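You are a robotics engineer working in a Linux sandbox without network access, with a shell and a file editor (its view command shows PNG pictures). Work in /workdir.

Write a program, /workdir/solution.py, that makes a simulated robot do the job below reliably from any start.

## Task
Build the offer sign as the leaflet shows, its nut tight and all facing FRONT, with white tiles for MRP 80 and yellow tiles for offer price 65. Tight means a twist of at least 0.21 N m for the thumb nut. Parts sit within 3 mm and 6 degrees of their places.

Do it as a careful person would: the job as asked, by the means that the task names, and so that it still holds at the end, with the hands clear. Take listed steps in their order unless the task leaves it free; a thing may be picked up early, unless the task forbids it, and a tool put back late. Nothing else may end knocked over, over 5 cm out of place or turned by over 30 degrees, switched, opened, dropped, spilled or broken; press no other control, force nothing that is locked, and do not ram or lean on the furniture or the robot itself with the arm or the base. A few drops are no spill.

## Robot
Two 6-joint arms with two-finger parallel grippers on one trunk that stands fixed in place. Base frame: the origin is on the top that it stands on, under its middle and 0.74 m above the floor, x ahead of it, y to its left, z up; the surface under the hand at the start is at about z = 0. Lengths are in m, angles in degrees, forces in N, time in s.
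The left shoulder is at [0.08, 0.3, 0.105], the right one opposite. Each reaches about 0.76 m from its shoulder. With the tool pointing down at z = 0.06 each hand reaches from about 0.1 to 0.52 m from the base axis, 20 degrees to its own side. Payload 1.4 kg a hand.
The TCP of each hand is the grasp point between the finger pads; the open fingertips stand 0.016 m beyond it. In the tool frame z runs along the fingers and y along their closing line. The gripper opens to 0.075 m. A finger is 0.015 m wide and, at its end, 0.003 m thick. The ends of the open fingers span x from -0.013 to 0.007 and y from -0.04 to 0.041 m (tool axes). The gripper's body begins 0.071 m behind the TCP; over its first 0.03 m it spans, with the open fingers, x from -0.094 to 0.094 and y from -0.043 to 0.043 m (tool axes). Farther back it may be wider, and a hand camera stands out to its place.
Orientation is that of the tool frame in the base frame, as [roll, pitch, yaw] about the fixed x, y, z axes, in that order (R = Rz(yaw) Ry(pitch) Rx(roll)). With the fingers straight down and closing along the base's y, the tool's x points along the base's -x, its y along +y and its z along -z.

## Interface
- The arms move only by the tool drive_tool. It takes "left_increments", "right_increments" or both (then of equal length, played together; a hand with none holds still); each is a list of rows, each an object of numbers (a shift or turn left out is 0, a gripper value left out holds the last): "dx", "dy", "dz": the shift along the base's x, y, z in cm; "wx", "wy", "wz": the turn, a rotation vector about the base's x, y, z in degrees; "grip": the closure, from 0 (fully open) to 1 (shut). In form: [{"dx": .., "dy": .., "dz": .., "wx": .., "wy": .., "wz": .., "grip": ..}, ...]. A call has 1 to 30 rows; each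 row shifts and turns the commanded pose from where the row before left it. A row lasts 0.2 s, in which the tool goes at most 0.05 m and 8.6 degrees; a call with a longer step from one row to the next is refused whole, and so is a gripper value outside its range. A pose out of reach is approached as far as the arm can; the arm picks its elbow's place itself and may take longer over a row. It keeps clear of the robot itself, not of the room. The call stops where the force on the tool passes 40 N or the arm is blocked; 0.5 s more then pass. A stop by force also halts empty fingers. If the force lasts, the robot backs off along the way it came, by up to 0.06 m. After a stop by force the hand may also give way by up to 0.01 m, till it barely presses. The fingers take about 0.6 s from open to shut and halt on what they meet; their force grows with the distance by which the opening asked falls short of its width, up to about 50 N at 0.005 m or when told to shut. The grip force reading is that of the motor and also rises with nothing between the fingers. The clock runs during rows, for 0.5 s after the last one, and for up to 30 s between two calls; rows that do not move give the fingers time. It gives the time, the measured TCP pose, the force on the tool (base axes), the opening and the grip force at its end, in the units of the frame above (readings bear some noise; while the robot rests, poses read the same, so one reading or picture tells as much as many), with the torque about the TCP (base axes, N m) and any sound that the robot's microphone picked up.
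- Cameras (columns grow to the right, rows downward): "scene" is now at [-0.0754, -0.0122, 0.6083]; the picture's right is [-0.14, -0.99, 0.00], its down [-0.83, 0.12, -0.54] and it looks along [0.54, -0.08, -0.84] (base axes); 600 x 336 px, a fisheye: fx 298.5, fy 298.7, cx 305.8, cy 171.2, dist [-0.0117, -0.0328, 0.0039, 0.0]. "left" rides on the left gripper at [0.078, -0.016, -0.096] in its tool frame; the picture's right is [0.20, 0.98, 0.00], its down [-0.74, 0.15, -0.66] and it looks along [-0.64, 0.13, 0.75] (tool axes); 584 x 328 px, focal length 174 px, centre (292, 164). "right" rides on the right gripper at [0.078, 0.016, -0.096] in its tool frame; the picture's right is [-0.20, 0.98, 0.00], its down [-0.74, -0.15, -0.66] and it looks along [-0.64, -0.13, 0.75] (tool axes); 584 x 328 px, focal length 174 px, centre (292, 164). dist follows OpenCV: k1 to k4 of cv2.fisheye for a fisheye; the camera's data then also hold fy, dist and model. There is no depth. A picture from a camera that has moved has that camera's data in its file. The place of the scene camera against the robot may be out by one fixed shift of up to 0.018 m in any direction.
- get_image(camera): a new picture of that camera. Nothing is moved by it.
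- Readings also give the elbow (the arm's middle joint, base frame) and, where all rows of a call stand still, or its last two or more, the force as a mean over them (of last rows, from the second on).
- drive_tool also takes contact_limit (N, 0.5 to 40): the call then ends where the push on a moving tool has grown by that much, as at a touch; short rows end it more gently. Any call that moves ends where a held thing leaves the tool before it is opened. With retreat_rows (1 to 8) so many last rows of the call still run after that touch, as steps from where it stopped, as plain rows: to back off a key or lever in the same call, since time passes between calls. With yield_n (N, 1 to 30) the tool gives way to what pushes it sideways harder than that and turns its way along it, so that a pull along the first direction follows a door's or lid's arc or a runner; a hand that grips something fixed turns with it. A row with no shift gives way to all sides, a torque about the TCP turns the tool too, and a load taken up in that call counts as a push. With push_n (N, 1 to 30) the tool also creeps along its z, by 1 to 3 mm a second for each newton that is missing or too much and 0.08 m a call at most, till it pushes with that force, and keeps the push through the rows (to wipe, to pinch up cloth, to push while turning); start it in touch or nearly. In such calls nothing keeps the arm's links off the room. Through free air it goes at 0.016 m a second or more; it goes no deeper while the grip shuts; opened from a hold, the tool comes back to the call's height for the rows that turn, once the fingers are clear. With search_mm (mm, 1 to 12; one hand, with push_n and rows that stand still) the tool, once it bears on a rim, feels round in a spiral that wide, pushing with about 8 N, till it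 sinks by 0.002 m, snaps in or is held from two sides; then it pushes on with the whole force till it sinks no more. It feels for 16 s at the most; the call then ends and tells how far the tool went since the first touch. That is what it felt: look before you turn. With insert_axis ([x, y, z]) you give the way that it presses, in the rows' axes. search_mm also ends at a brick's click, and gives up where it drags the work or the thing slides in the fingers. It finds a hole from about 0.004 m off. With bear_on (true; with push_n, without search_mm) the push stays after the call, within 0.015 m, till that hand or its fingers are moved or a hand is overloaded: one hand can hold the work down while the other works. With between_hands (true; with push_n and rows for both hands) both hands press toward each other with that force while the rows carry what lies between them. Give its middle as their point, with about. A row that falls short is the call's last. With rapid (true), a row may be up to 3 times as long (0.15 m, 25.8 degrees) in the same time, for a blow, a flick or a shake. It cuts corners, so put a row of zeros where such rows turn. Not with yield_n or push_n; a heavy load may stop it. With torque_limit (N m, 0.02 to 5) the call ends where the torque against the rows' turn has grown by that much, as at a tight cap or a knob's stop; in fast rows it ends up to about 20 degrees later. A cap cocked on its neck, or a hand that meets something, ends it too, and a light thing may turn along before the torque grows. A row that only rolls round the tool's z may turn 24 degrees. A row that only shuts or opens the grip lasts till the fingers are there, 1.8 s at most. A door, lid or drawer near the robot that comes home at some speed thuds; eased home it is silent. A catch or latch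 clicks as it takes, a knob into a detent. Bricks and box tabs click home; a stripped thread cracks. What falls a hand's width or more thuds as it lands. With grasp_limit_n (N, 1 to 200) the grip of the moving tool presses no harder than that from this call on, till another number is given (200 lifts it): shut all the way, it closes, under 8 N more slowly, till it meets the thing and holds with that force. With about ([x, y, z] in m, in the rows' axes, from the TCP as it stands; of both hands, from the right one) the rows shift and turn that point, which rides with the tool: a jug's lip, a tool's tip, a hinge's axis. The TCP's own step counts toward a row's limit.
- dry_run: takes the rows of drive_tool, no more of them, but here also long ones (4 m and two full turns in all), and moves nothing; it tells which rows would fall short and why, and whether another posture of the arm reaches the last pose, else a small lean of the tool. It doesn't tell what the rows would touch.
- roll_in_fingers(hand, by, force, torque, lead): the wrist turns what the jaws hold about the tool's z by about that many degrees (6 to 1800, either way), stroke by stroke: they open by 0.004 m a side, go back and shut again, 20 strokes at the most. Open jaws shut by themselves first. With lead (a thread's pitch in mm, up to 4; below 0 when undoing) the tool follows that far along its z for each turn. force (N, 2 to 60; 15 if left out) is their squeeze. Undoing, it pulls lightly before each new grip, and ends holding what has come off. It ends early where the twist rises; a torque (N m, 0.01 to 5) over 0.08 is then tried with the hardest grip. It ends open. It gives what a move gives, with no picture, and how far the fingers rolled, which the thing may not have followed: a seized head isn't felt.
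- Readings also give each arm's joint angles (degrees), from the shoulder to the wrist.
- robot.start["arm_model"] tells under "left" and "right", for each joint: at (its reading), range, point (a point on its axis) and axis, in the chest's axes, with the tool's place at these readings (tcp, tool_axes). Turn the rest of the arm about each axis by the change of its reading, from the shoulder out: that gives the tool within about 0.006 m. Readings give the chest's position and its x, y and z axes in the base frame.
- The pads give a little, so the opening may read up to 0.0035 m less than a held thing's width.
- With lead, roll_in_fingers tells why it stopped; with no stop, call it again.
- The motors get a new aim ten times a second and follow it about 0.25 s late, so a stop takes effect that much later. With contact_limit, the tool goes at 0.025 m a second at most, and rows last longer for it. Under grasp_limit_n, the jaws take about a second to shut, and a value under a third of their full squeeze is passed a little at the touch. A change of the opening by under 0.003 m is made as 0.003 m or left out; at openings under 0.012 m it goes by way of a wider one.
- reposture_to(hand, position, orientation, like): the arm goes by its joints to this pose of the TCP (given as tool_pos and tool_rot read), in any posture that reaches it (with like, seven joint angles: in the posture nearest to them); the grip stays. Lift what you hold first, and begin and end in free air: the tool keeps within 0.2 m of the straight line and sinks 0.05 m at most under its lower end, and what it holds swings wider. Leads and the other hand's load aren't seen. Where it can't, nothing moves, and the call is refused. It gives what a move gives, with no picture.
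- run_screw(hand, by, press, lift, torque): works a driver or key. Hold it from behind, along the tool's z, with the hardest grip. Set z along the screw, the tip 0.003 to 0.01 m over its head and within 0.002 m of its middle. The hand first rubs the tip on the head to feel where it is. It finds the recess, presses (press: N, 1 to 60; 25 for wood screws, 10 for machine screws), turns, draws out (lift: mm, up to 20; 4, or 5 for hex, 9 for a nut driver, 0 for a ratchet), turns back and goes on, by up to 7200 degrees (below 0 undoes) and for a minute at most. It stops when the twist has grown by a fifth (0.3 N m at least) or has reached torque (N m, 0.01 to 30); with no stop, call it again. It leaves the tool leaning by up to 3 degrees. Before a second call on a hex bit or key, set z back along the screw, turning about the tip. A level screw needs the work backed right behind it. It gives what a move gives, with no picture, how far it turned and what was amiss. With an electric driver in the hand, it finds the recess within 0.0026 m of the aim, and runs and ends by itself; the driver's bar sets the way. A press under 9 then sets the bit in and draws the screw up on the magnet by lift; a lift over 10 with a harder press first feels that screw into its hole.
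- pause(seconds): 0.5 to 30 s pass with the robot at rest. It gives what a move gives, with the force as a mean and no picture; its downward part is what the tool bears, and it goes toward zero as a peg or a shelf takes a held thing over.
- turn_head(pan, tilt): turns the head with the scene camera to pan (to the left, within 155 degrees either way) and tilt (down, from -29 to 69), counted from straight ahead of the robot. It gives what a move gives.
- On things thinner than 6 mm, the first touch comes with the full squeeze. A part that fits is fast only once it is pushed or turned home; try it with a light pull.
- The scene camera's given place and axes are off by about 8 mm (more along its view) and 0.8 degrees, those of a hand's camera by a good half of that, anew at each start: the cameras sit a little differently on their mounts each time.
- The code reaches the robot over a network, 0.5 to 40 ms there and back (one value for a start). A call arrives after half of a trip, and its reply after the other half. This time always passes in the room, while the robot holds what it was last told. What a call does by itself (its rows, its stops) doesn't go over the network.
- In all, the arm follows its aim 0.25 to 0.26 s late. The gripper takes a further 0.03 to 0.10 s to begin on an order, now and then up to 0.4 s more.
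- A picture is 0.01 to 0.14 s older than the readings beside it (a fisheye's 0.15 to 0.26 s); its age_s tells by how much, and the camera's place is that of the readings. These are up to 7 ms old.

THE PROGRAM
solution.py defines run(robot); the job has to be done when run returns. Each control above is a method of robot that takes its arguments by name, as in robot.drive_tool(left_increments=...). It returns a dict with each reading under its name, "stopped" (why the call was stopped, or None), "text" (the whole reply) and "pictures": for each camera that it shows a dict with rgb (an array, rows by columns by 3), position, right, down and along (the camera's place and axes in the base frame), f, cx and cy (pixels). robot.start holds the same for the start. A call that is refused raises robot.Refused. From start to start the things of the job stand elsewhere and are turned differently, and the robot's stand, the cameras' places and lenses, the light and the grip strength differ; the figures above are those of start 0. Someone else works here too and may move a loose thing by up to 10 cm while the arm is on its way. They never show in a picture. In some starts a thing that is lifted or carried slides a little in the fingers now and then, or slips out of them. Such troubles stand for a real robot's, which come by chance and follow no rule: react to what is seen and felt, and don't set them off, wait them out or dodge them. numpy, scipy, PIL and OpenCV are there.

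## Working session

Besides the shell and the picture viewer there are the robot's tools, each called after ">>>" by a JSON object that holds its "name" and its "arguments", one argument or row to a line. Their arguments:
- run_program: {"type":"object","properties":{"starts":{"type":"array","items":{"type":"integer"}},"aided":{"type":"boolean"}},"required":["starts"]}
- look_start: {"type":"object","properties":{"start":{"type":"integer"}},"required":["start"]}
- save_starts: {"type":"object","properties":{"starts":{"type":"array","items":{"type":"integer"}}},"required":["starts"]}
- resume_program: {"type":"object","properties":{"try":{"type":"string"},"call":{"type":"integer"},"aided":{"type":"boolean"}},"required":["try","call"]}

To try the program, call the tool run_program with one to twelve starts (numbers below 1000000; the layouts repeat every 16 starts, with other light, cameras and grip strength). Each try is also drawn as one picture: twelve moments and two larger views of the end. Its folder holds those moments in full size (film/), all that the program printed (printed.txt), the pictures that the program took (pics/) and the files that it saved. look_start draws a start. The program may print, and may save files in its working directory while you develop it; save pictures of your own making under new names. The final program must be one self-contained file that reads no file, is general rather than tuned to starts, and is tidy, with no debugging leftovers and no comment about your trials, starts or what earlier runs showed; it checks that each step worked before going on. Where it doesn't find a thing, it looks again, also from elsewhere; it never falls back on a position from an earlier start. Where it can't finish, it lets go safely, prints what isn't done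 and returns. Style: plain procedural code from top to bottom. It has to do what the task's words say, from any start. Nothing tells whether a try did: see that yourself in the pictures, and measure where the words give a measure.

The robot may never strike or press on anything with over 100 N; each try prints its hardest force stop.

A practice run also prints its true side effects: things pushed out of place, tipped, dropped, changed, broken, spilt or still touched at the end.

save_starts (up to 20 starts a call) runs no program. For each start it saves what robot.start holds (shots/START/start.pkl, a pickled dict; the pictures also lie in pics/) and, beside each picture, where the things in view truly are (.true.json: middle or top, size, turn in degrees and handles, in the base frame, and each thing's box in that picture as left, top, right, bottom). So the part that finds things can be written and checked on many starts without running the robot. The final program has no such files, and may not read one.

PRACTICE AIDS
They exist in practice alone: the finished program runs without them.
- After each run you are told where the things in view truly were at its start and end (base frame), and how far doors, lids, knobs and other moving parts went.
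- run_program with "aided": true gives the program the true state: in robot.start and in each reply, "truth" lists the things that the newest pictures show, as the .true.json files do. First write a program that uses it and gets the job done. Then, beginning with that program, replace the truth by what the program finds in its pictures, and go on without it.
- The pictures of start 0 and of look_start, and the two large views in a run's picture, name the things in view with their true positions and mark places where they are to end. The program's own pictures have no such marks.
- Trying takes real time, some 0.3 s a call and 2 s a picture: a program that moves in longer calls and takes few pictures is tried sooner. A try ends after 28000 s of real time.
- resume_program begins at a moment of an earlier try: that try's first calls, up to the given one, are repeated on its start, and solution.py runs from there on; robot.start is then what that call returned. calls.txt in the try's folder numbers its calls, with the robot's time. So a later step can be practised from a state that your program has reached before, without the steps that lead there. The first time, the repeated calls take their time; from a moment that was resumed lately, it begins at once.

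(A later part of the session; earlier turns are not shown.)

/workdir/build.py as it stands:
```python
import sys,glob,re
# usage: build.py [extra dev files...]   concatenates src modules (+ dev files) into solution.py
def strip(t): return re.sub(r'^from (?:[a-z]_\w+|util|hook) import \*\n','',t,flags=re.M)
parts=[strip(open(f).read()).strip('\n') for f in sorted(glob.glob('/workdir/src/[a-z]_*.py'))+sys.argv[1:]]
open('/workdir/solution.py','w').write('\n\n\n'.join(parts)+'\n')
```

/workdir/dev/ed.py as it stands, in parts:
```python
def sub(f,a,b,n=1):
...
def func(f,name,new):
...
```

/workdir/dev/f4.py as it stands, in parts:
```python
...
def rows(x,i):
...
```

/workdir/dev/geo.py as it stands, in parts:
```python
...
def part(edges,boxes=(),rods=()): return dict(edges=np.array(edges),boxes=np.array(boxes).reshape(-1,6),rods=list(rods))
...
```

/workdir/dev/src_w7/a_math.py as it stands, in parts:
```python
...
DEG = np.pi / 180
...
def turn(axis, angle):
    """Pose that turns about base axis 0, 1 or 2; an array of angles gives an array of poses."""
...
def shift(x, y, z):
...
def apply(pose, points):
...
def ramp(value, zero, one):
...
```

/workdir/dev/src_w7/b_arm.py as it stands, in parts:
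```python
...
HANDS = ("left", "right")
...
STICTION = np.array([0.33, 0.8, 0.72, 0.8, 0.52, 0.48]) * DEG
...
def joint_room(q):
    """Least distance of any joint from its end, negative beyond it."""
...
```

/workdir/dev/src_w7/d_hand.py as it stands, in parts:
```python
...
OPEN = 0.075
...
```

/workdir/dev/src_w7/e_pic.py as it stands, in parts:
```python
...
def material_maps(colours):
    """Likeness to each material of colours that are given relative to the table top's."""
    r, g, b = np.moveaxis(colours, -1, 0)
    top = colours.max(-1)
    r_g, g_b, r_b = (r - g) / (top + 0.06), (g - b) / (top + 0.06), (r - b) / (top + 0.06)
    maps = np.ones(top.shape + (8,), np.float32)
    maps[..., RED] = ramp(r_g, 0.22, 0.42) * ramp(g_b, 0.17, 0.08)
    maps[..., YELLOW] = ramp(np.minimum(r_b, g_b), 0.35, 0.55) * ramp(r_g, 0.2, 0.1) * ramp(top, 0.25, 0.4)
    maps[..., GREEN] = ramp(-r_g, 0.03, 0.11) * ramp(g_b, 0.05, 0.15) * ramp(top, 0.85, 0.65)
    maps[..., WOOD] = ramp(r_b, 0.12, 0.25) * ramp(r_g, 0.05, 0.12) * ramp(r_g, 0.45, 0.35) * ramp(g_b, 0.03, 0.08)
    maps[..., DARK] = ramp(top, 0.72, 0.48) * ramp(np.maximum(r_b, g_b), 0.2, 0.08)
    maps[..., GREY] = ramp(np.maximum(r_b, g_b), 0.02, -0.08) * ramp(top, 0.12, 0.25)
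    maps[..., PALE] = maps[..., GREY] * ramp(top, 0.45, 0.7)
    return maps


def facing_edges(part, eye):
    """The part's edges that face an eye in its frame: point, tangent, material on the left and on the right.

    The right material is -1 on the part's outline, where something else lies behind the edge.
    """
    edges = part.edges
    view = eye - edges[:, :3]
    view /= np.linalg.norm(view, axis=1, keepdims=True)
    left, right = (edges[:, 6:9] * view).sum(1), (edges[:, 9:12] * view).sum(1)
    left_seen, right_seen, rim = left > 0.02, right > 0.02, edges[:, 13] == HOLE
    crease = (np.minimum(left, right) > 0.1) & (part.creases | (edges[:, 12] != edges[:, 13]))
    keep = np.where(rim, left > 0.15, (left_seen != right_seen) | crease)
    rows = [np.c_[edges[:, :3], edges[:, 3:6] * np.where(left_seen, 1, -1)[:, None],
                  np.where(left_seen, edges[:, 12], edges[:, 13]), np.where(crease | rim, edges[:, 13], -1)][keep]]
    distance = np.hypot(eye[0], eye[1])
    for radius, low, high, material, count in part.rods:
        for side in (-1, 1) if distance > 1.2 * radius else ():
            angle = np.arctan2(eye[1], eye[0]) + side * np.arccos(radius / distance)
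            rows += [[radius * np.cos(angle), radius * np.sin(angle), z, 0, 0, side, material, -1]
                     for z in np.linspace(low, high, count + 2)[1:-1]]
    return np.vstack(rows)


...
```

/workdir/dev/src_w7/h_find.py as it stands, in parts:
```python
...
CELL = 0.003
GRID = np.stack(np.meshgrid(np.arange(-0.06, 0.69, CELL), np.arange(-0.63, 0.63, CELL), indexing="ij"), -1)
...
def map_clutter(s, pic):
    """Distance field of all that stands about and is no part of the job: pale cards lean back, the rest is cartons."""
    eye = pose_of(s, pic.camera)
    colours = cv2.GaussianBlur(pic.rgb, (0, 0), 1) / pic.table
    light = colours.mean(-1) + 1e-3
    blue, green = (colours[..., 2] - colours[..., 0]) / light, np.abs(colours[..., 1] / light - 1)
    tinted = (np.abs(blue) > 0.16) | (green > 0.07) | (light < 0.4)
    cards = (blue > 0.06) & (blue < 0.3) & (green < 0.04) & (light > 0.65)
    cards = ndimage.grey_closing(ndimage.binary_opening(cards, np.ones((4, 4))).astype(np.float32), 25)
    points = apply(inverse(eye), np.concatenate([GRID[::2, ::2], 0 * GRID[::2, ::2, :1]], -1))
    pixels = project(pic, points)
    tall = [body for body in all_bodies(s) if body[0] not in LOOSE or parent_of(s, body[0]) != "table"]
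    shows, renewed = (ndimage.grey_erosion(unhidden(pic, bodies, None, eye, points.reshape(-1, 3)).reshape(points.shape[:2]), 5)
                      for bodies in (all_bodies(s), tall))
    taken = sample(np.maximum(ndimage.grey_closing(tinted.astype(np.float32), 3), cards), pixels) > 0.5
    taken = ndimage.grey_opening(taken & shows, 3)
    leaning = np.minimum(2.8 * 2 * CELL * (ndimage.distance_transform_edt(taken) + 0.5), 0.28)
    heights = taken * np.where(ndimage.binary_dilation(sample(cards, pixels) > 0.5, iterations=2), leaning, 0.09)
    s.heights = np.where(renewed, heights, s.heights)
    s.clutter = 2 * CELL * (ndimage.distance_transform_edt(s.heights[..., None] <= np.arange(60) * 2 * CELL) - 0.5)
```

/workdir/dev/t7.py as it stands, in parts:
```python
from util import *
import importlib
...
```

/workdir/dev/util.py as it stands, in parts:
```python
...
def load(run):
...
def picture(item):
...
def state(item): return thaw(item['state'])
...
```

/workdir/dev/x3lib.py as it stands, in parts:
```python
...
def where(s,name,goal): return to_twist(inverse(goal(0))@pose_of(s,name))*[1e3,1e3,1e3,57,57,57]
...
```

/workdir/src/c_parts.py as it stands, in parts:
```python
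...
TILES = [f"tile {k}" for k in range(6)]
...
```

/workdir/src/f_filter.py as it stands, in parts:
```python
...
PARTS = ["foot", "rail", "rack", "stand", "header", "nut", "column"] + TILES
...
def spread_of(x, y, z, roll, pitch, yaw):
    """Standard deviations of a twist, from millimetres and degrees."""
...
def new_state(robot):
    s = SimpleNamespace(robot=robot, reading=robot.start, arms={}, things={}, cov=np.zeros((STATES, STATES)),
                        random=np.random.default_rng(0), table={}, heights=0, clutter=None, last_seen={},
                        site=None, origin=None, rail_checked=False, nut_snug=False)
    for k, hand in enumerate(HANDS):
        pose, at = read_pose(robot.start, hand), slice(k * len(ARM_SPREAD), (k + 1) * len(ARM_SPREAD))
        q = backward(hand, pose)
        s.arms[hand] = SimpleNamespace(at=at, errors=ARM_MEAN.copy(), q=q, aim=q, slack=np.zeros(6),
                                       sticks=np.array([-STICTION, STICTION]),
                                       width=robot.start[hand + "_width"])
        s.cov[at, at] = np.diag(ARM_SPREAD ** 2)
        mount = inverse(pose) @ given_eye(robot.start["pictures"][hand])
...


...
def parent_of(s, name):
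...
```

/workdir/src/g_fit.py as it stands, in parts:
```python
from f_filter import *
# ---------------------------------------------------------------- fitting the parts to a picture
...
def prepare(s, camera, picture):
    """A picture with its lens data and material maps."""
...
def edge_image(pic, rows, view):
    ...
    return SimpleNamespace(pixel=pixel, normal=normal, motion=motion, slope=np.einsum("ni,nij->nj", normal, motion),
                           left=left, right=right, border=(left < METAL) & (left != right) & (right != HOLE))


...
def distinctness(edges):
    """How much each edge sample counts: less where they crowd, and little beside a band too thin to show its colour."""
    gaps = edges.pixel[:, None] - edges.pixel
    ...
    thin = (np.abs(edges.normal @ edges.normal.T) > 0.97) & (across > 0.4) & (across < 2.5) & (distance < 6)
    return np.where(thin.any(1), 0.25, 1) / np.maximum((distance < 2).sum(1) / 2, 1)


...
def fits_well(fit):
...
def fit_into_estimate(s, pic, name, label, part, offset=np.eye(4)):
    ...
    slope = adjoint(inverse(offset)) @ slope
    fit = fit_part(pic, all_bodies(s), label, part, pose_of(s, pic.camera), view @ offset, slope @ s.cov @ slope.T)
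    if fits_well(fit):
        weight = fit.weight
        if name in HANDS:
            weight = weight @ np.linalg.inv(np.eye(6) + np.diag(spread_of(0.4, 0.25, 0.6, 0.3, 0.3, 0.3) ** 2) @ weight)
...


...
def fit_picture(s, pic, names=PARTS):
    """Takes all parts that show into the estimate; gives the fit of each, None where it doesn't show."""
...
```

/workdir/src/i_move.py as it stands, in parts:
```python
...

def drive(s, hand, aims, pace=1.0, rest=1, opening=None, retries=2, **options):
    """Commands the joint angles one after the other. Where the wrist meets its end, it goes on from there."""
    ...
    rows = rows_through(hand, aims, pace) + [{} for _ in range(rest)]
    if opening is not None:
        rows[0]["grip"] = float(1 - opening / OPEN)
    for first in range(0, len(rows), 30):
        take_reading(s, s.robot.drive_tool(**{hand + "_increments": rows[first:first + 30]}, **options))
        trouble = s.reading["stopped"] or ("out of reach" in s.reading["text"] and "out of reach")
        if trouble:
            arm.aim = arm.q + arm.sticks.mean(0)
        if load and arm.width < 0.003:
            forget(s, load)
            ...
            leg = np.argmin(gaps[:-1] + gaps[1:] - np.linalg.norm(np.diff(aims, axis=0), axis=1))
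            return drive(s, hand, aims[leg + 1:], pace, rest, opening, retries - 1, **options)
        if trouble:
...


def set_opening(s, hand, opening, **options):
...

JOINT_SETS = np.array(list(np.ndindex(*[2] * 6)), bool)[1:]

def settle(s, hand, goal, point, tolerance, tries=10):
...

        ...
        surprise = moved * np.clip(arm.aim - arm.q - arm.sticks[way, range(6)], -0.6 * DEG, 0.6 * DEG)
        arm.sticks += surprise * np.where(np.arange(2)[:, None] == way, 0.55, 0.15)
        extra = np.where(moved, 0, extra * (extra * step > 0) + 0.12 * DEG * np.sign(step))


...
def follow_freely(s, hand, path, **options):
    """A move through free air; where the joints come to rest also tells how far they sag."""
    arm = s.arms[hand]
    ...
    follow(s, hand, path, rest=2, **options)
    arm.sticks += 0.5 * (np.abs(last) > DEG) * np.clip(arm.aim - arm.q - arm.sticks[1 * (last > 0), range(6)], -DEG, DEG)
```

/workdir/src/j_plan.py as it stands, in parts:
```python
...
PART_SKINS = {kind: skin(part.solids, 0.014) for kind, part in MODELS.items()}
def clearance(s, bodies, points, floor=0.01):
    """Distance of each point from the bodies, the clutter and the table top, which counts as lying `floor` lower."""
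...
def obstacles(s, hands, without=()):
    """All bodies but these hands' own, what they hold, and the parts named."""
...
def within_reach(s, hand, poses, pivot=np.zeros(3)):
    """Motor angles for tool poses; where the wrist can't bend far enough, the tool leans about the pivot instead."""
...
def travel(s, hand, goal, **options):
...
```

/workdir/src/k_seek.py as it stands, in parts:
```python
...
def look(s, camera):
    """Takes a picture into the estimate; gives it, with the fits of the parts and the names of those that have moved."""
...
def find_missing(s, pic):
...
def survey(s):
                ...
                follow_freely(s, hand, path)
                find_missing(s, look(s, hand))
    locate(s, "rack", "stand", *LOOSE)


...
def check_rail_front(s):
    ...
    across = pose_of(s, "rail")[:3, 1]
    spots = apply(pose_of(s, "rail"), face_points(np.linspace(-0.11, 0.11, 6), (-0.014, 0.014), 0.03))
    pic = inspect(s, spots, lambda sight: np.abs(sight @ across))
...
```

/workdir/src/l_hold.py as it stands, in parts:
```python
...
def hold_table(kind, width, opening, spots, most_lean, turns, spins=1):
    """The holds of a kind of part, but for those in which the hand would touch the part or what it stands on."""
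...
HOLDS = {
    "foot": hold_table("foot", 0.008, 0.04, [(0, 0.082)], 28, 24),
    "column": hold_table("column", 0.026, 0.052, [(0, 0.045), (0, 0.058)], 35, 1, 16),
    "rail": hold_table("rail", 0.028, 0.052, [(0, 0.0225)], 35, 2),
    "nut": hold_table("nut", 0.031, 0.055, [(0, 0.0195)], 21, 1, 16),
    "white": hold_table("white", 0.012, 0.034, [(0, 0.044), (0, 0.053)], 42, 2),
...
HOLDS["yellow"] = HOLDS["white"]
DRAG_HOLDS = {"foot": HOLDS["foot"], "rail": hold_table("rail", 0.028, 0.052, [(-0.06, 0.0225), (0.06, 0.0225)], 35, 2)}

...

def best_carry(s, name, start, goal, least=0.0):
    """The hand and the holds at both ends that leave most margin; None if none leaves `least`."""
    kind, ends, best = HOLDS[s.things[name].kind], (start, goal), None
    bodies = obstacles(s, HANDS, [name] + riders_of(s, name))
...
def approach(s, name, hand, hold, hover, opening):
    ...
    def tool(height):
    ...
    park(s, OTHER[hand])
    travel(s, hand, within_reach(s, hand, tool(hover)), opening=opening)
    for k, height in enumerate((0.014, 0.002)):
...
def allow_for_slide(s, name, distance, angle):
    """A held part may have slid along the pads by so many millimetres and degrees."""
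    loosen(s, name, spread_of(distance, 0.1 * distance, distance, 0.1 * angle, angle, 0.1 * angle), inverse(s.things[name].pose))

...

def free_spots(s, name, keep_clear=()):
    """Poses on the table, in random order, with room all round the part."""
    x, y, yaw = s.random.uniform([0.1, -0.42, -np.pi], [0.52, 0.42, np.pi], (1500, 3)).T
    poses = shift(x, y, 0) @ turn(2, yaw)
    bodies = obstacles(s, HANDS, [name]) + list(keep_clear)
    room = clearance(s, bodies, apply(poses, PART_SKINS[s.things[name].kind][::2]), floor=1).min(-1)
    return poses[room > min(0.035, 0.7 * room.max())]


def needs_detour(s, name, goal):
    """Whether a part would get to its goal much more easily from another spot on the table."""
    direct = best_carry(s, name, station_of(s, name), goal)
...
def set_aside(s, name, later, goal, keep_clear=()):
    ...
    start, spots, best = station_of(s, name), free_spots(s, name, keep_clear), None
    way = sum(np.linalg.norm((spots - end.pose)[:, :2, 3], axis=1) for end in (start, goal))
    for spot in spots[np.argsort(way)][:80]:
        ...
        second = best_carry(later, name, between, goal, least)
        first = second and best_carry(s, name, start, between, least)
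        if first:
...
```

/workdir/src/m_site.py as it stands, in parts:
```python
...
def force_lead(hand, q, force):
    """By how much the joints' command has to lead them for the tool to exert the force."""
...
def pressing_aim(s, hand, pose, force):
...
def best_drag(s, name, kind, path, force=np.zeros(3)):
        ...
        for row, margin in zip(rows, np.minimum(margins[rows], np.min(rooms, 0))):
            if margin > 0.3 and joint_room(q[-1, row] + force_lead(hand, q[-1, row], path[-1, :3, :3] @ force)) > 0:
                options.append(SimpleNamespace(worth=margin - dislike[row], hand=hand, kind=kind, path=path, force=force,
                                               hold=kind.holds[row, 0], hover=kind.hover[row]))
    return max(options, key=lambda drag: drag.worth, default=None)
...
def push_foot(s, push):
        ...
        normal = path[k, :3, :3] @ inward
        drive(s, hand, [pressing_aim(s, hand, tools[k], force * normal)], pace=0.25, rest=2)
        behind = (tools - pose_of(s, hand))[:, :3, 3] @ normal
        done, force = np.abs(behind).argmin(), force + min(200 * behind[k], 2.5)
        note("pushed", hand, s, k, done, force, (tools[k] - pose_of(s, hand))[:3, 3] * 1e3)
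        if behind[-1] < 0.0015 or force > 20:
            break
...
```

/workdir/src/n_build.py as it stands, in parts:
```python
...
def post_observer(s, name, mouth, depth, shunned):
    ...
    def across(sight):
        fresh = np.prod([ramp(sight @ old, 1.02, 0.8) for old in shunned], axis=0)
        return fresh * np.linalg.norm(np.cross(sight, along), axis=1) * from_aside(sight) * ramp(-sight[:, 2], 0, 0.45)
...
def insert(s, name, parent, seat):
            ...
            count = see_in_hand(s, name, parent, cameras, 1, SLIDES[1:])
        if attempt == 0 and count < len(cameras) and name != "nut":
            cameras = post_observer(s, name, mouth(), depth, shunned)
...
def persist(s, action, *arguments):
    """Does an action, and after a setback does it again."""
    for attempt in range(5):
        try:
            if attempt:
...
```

View /workdir/v/a.png

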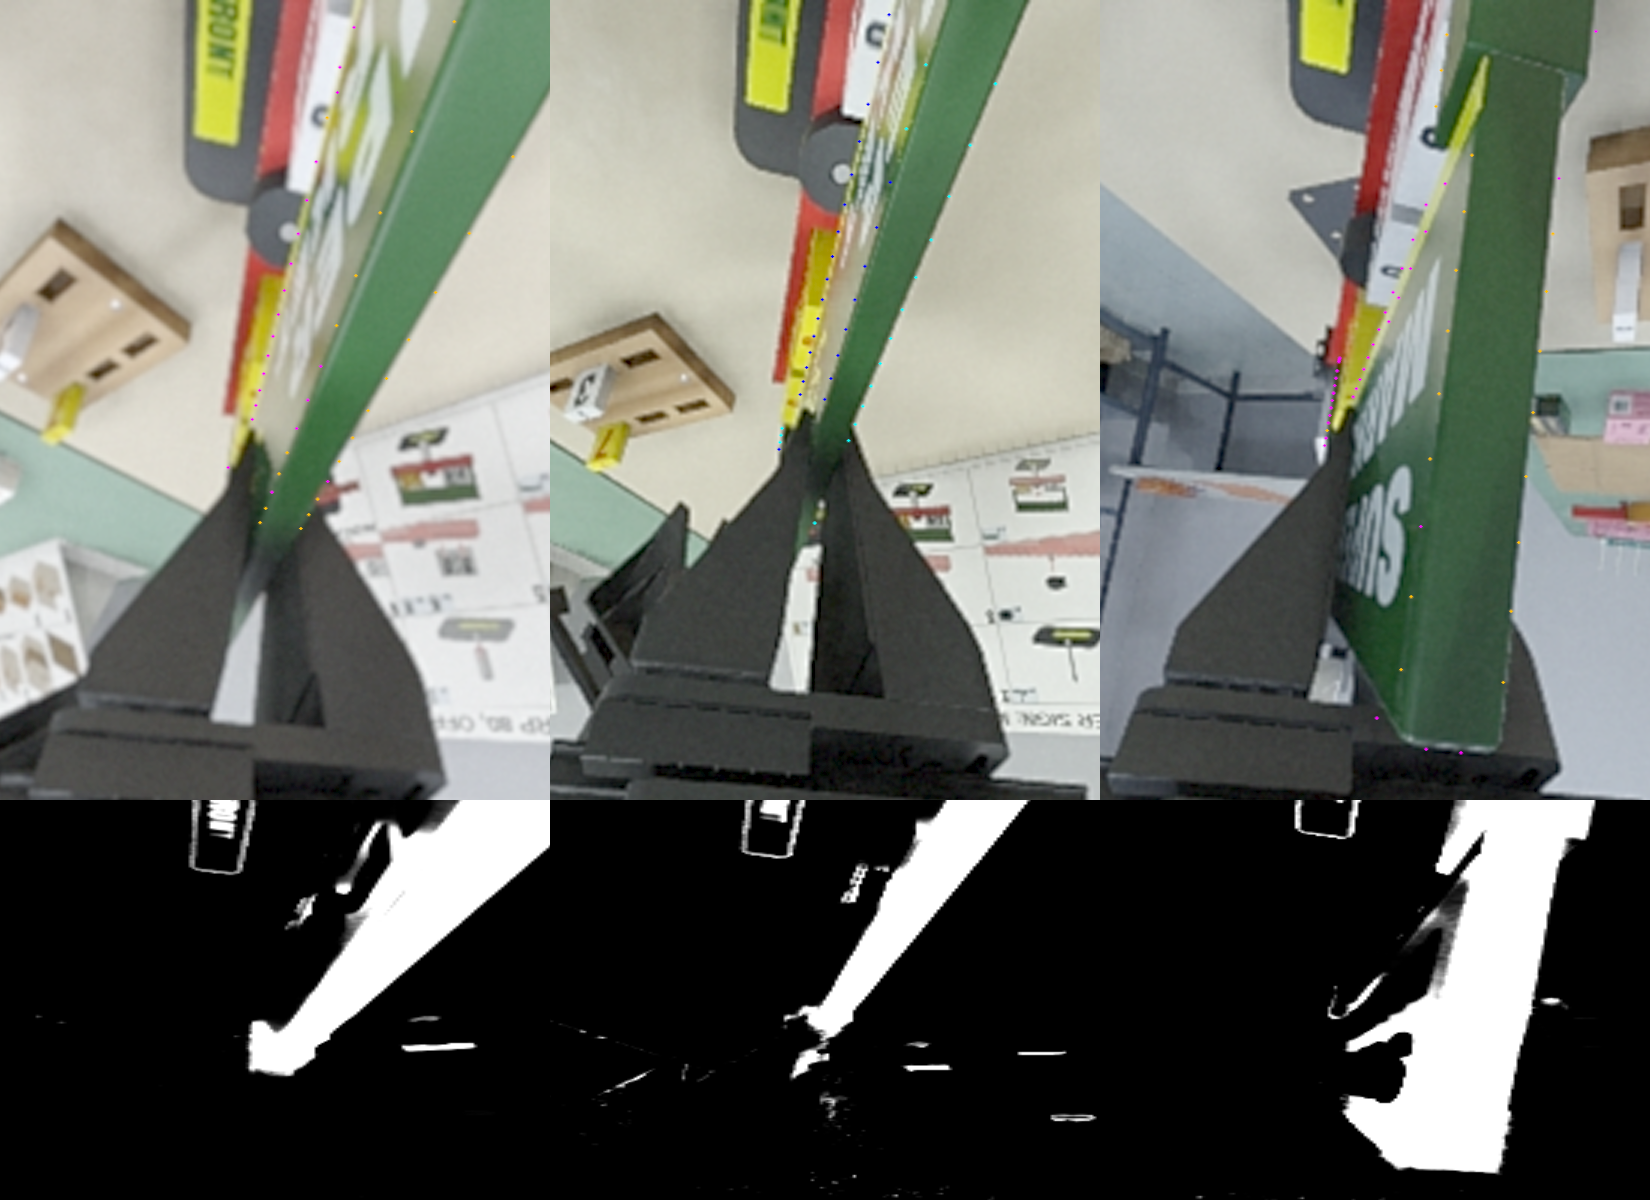

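```bash
cd /workdir; cp -r src dev/src_w8; cd dev; cat ed.py; grep -n "opening=" ../src/*.py | cut -c1-140; cat > e1.py <<'E'
from ed import *
sub('e_pic','ramp(np.maximum(r_b, g_b), 0.02, -0.08)','ramp(np.maximum(r_b - 0.2, g_b), 0.02, -0.08)')
sub('e_pic','''point, tangent, material on the left and on the right.

    The right material is -1 on the part's outline, where something else lies behind the edge.''','''point, tangent, material on the left and on the right, facing.

    The right material is -1 on the part's outline, where something else lies behind the edge.
    The facing tells how squarely the eye sees the face beside the edge.''')
sub('e_pic','''np.where(crease | rim, edges[:, 13], -1)][keep]]''','''np.where(crease | rim, edges[:, 13], -1),
                  np.maximum(left, right)][keep]]''')
sub('e_pic','side, material, -1]','side, material, -1, 1]')
sub('g_fit','''left=left, right=right, border=''','''facing=rows[:, 8], left=left, right=right,
                           border=''')
sub('g_fit','''    """How much each edge sample counts: less where they crowd, and little beside a band too thin to show its colour."""''',
'''    """How much each edge sample counts: less where they crowd, little beside a band too thin or too glancing to show its colour."""''')
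sub('g_fit','return np.where(thin.any(1), 0.25, 1) / np.maximum','return np.where(thin.any(1) | (edges.facing < 0.25), 0.2, 1) / np.maximum')
sub('g_fit','''slope @ s.cov @ slope.T)
    if fits_well(fit):''','''slope @ s.cov @ slope.T)
    if fit is not None and parent_of(s, name) in HANDS and np.linalg.norm((fit.view - view)[:3, 3]) > 0.005:
        fit.share *= 0.68  # a long slide in the fingers takes clearer proof
    if fits_well(fit):''')
sub('i_move','rest=1, opening=None, retries=2','rest=1, retries=2')
sub('i_move','''    if opening is not None:
        rows[0]["grip"] = float(1 - opening / OPEN)
''','')
sub('i_move','pace, rest, opening, retries - 1','pace, rest, retries - 1')
sub('i_move','''        if trouble:
            arm.aim = arm.q + arm.sticks.mean(0)
''','''        if s.reading["stopped"]:
            for each in s.arms.values():
                each.aim = each.q.copy()
        elif trouble:
            arm.aim = arm.q + arm.sticks.mean(0)
''')
sub('i_move','''JOINT_SETS = ''','''def adjust_sticks(arm, change):
    """Corrects the leads that the joints need either way, as far as their friction can account for."""
    low, high = arm.sticks + change
    arm.sticks = (low + high) / 2 + np.outer((-1, 1), np.clip((high - low) / 2, 0.5 * STICTION, 1.4 * STICTION))


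JOINT_SETS = ''')
sub('i_move','arm.sticks += surprise * np.where(np.arange(2)[:, None] == way, 0.55, 0.15)','adjust_sticks(arm, surprise * np.where(np.arange(2)[:, None] == way, 0.55, 0.15))')
sub('i_move','''    arm.sticks += 0.5 * (np.abs(last) > DEG) * np.clip(arm.aim - arm.q - arm.sticks[1 * (last > 0), range(6)], -DEG, DEG)''',
'''    surprise = (np.abs(last) > DEG) * (arm.aim - arm.q - arm.sticks[1 * (last > 0), range(6)])
    adjust_sticks(arm, 0.5 * np.clip(surprise, -DEG, DEG))
    arm.aim = arm.aim - surprise + np.clip(surprise, -1.2 * DEG, 1.2 * DEG)''')
sub('i_move','also tells how far they sag."""','also tells how far they sag, and where their command lies."""')
sub('l_hold','''    travel(s, hand, within_reach(s, hand, tool(hover)), opening=opening)''','''    set_opening(s, hand, opening)
    travel(s, hand, within_reach(s, hand, tool(hover)))''')
sub('l_hold','spread_of(distance, 0.1 * distance, distance, 0.1 * angle, angle, 0.1 * angle), inverse','spread_of(distance, 0.1, distance, 0.04, angle, 0.04), inverse')
sub('k_seek','(-0.014, 0.014), 0.03))','(-0.014, 0.014), 0.017))')
sub('k_seek','''                find_missing(s, look(s, hand))
''','''                find_missing(s, look(s, hand))
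                map_clutter(s, look(s, "scene"))
''')
sub('h_find','''    s.heights = np.where(renewed, heights, s.heights)
''','''    s.heights, s.in_view = np.where(renewed, heights, s.heights), renewed
''')
sub('f_filter','heights=0, clutter=None, last_seen={},\n                        site','heights=0, clutter=None, in_view=None,\n                        last_seen={}, site')
E
python e1.py; grep -n "last_seen={}" -B1 -A1 ../src/f_filter.py
```

```text
def sub(f,a,b,n=1):
    f='/workdir/src/'+f.replace('.py','')+'.py' if '/' not in f else f
    t=open(f).read(); assert a in t,(f,a); open(f,'w').write(t.replace(a,b) if n==0 else t.replace(a,b,n))
def func(f,name,new):
    import re
    f='/workdir/src/'+f.replace('.py','')+'.py' if '/' not in f else f
    t=open(f).read(); m=re.search(r'^def '+name+r'\(.*?(?=\n\n\n|\n*\Z)',t,flags=re.M|re.S); assert m,name
    open(f,'w').write(t[:m.start()]+new.strip('\n')+t[m.end():])
../src/i_move.py:32:def drive(s, hand, aims, pace=1.0, rest=1, opening=None, retries=2, **options):
../src/l_hold.py:22:    return SimpleNamespace(width=width, opening=opening, holds=np.array(holds), dislike=np.array(dislikes),
../src/l_hold.py:111:    travel(s, hand, within_reach(s, hand, tool(hover)), opening=opening)
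../src/m_site.py:135:    return SimpleNamespace(width=0.004, opening=0.004, holds=np.array(holds), dislike=np.array(dislikes),
29-                        random=np.random.default_rng(0), table={}, heights=0, clutter=None, in_view=None,
30:                        last_seen={}, site=None, origin=None, rail_checked=False, nut_snug=False)
31-    for k, hand in enumerate(HANDS):
```

```bash
cd /workdir/dev; cat > e2.py <<'E'
from ed import *
sub('h_find','s.heights, s.in_view = np.where(renewed, heights, s.heights), renewed','s.heights, s.seen = np.where(renewed, heights, s.heights), s.seen | renewed')
sub('f_filter','in_view=None','seen=False')
func('l_hold','free_spots','''
def free_spots(s, name, keep_clear=()):
    """Poses on the table, in random order, where the head has seen room all round the part."""
    x, y, yaw = s.random.uniform([0.1, -0.42, -np.pi], [0.52, 0.42, np.pi], (1500, 3)).T
    poses = shift(x, y, 0) @ turn(2, yaw)
    points = apply(poses, PART_SKINS[s.things[name].kind][::2])
    room = clearance(s, obstacles(s, HANDS, [name]) + list(keep_clear), points, floor=1).min(-1)
    cells = ((points[..., :2] - GRID[0, 0]) / (2 * CELL)).T
    room = np.minimum(room, 2 * CELL * ndimage.map_coordinates(ndimage.distance_transform_edt(s.seen), cells).min(0) + 0.02)
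    return poses[room > min(0.035, 0.7 * room.max())]
''')
sub('l_hold','''DRAG_HOLDS = {''','''END_HOLDS = {"rail": hold_table("rail", 0.028, 0.052, [(x, 0.0225) for x in (-0.1, -0.05, 0.05, 0.1)], 35, 2)}
DRAG_HOLDS = {''')
sub('l_hold','def best_carry(s, name, start, goal, least=0.0):','def best_carry(s, name, start, goal, least=0.0, kind=None):')
sub('l_hold','kind, ends, best = HOLDS[s.things[name].kind], (start, goal), None','kind, ends, best = kind or HOLDS[s.things[name].kind], (start, goal), None')
sub('l_hold','''    way = sum(''','''    kind = None if best_carry(s, name, start, start, 0.3) else END_HOLDS.get(name)
    way = sum(''')
sub('l_hold','best_carry(s, name, start, between, least)','best_carry(s, name, start, between, least, kind)')
sub('m_site','''            if margin > 0.3 and joint_room(q[-1, row] + force_lead(hand, q[-1, row], path[-1, :3, :3] @ force)) > 0:
                options.append(SimpleNamespace(worth=margin - dislike[row], hand=hand, kind=kind, path=path, force=force,
''','''            lead = force_lead(hand, q[-1, row], path[-1, :3, :3] @ force)
            if margin > 0.3 and joint_room(q[-1, row] + lead) > 0:
                worth = margin - dislike[row] - 1.5 * np.abs(lead).max() + s.random.uniform(0, 0.1)
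                options.append(SimpleNamespace(worth=worth, hand=hand, kind=kind, path=path, force=force,
''')
sub('m_site','''        drive(s, hand, [pressing_aim(s, hand, tools[k], force * normal)], pace=0.25, rest=2)
''','''        try:
            drive(s, hand, [pressing_aim(s, hand, tools[k], force * normal)], pace=0.25, rest=2)
        except Setback:
            break
''')
sub('n_build','ramp(sight @ old, 1.02, 0.8) for old in shunned]','ramp(sight @ old, 1.05, 0.3) for old in shunned[-2:]]')
sub('n_build','if attempt == 0 and count < len(cameras) and name != "nut":','if attempt == 0 and (name == "header" or count < len(cameras) and name != "nut"):')
sub('n_build','for attempt in range(5):\n        try:','for attempt in range(8):\n        try:')
E
python e2.py; cat > t8.py <<'E'
from util import *
note=lambda *a:None
import collections
# shares of the held part and of tiles/column, on logged pictures
out=collections.defaultdict(list)
for run in sys.argv[1].split(','):
    L=[i for i in load(run) if i['state']]
    for it in L[::int(sys.argv[2])]:
        s=state(it); s.seen=False; c,p=picture(it)
        if c+' camera' not in s.things: continue
        pic=prepare(s,c,p); fits=fit_picture(s,pic,[n for n in PARTS if c in HANDS or n not in TILES+['header']])
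        for n,f in fits.items():
            if f is not None:
                par=parent_of(s,n); out[s.things[n].kind,'own' if par==c else 'held' if par in HANDS else 'scene' if c=='scene' else 'rest'].append(f.share)
for k in sorted(out): v=np.array(out[k]); print(k,len(v),'med %.2f p10 %.2f <.45: %.2f'%(np.median(v),np.percentile(v,10),(v<.45).mean()))
E
python t8.py 28/3,28/4,28/18,28/7,28/15 2 > new.txt & (sed 's#/workdir/src/#/workdir/dev/src_w8/#g' util.py > util_old.py; sed 's/from util /from util_old /' t8.py > t8o.py; python t8o.py 28/3,28/4,28/18,28/7,28/15 2 > old.txt); wait; paste old.txt <(cut -d')' -f2 new.txt) | column -t
```

```text
bash: column: command not found
```

```bash
cd /workdir/dev; paste old.txt <(cut -d')' -f2 new.txt)
```

```text
('column', 'held') 16 med 0.95 p10 0.87 <.45: 0.00	 16 med 0.95 p10 0.87 <.45: 0.00
('column', 'own') 11 med 1.00 p10 0.96 <.45: 0.00	 11 med 1.00 p10 0.96 <.45: 0.00
('column', 'rest') 131 med 0.95 p10 0.83 <.45: 0.00	 131 med 0.95 p10 0.83 <.45: 0.00
('column', 'scene') 17 med 1.00 p10 0.93 <.45: 0.00	 17 med 1.00 p10 0.94 <.45: 0.00
('foot', 'rest') 338 med 0.98 p10 0.79 <.45: 0.00	 338 med 0.98 p10 0.79 <.45: 0.00
('foot', 'scene') 31 med 0.96 p10 0.74 <.45: 0.00	 31 med 0.96 p10 0.73 <.45: 0.00
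('header', 'held') 18 med 0.89 p10 0.52 <.45: 0.00	 18 med 0.91 p10 0.52 <.45: 0.00
('header', 'own') 16 med 0.45 p10 0.38 <.45: 0.44	 16 med 0.72 p10 0.67 <.45: 0.00
('header', 'rest') 220 med 0.90 p10 0.69 <.45: 0.01	 220 med 0.92 p10 0.73 <.45: 0.00
('nut', 'held') 8 med 0.93 p10 0.85 <.45: 0.00	 8 med 0.87 p10 0.75 <.45: 0.00
('nut', 'own') 17 med 0.61 p10 0.44 <.45: 0.18	 17 med 0.59 p10 0.45 <.45: 0.12
('nut', 'rest') 240 med 0.85 p10 0.50 <.45: 0.09	 240 med 0.85 p10 0.50 <.45: 0.08
('nut', 'scene') 29 med 1.00 p10 0.90 <.45: 0.00	 29 med 1.00 p10 0.89 <.45: 0.00
('rack', 'rest') 270 med 0.89 p10 0.37 <.45: 0.12	 270 med 0.89 p10 0.41 <.45: 0.12
('rack', 'scene') 30 med 0.97 p10 0.94 <.45: 0.00	 30 med 0.97 p10 0.94 <.45: 0.00
('rail', 'held') 15 med 0.97 p10 0.95 <.45: 0.00	 15 med 0.97 p10 0.95 <.45: 0.00
('rail', 'own') 17 med 0.94 p10 0.76 <.45: 0.00	 17 med 0.95 p10 0.77 <.45: 0.00
('rail', 'rest') 313 med 0.98 p10 0.87 <.45: 0.00	 313 med 0.99 p10 0.89 <.45: 0.00
('rail', 'scene') 31 med 0.97 p10 0.88 <.45: 0.03	 31 med 0.97 p10 0.92 <.45: 0.03
('stand', 'rest') 265 med 0.94 p10 0.71 <.45: 0.00	 265 med 0.95 p10 0.74 <.45: 0.01
('stand', 'scene') 31 med 0.88 p10 0.81 <.45: 0.00	 31 med 0.87 p10 0.81 <.45: 0.00
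('white', 'held') 33 med 0.85 p10 0.46 <.45: 0.09	 33 med 0.84 p10 0.51 <.45: 0.06
('white', 'own') 23 med 0.81 p10 0.69 <.45: 0.00	 23 med 0.89 p10 0.81 <.45: 0.00
('white', 'rest') 478 med 0.85 p10 0.56 <.45: 0.03	 477 med 0.92 p10 0.57 <.45: 0.02
('yellow', 'held') 19 med 0.85 p10 0.63 <.45: 0.05	 19 med 0.91 p10 0.62 <.45: 0.00
('yellow', 'own') 26 med 0.78 p10 0.68 <.45: 0.04	 26 med 0.84 p10 0.64 <.45: 0.04
('yellow', 'rest') 561 med 0.86 p10 0.51 <.45: 0.07	 561 med 0.87 p10 0.52 <.45: 0.07
```

```bash
cd /workdir; python build.py dev/hook.py; python -c "import solution"
```

```text
(no output)
```

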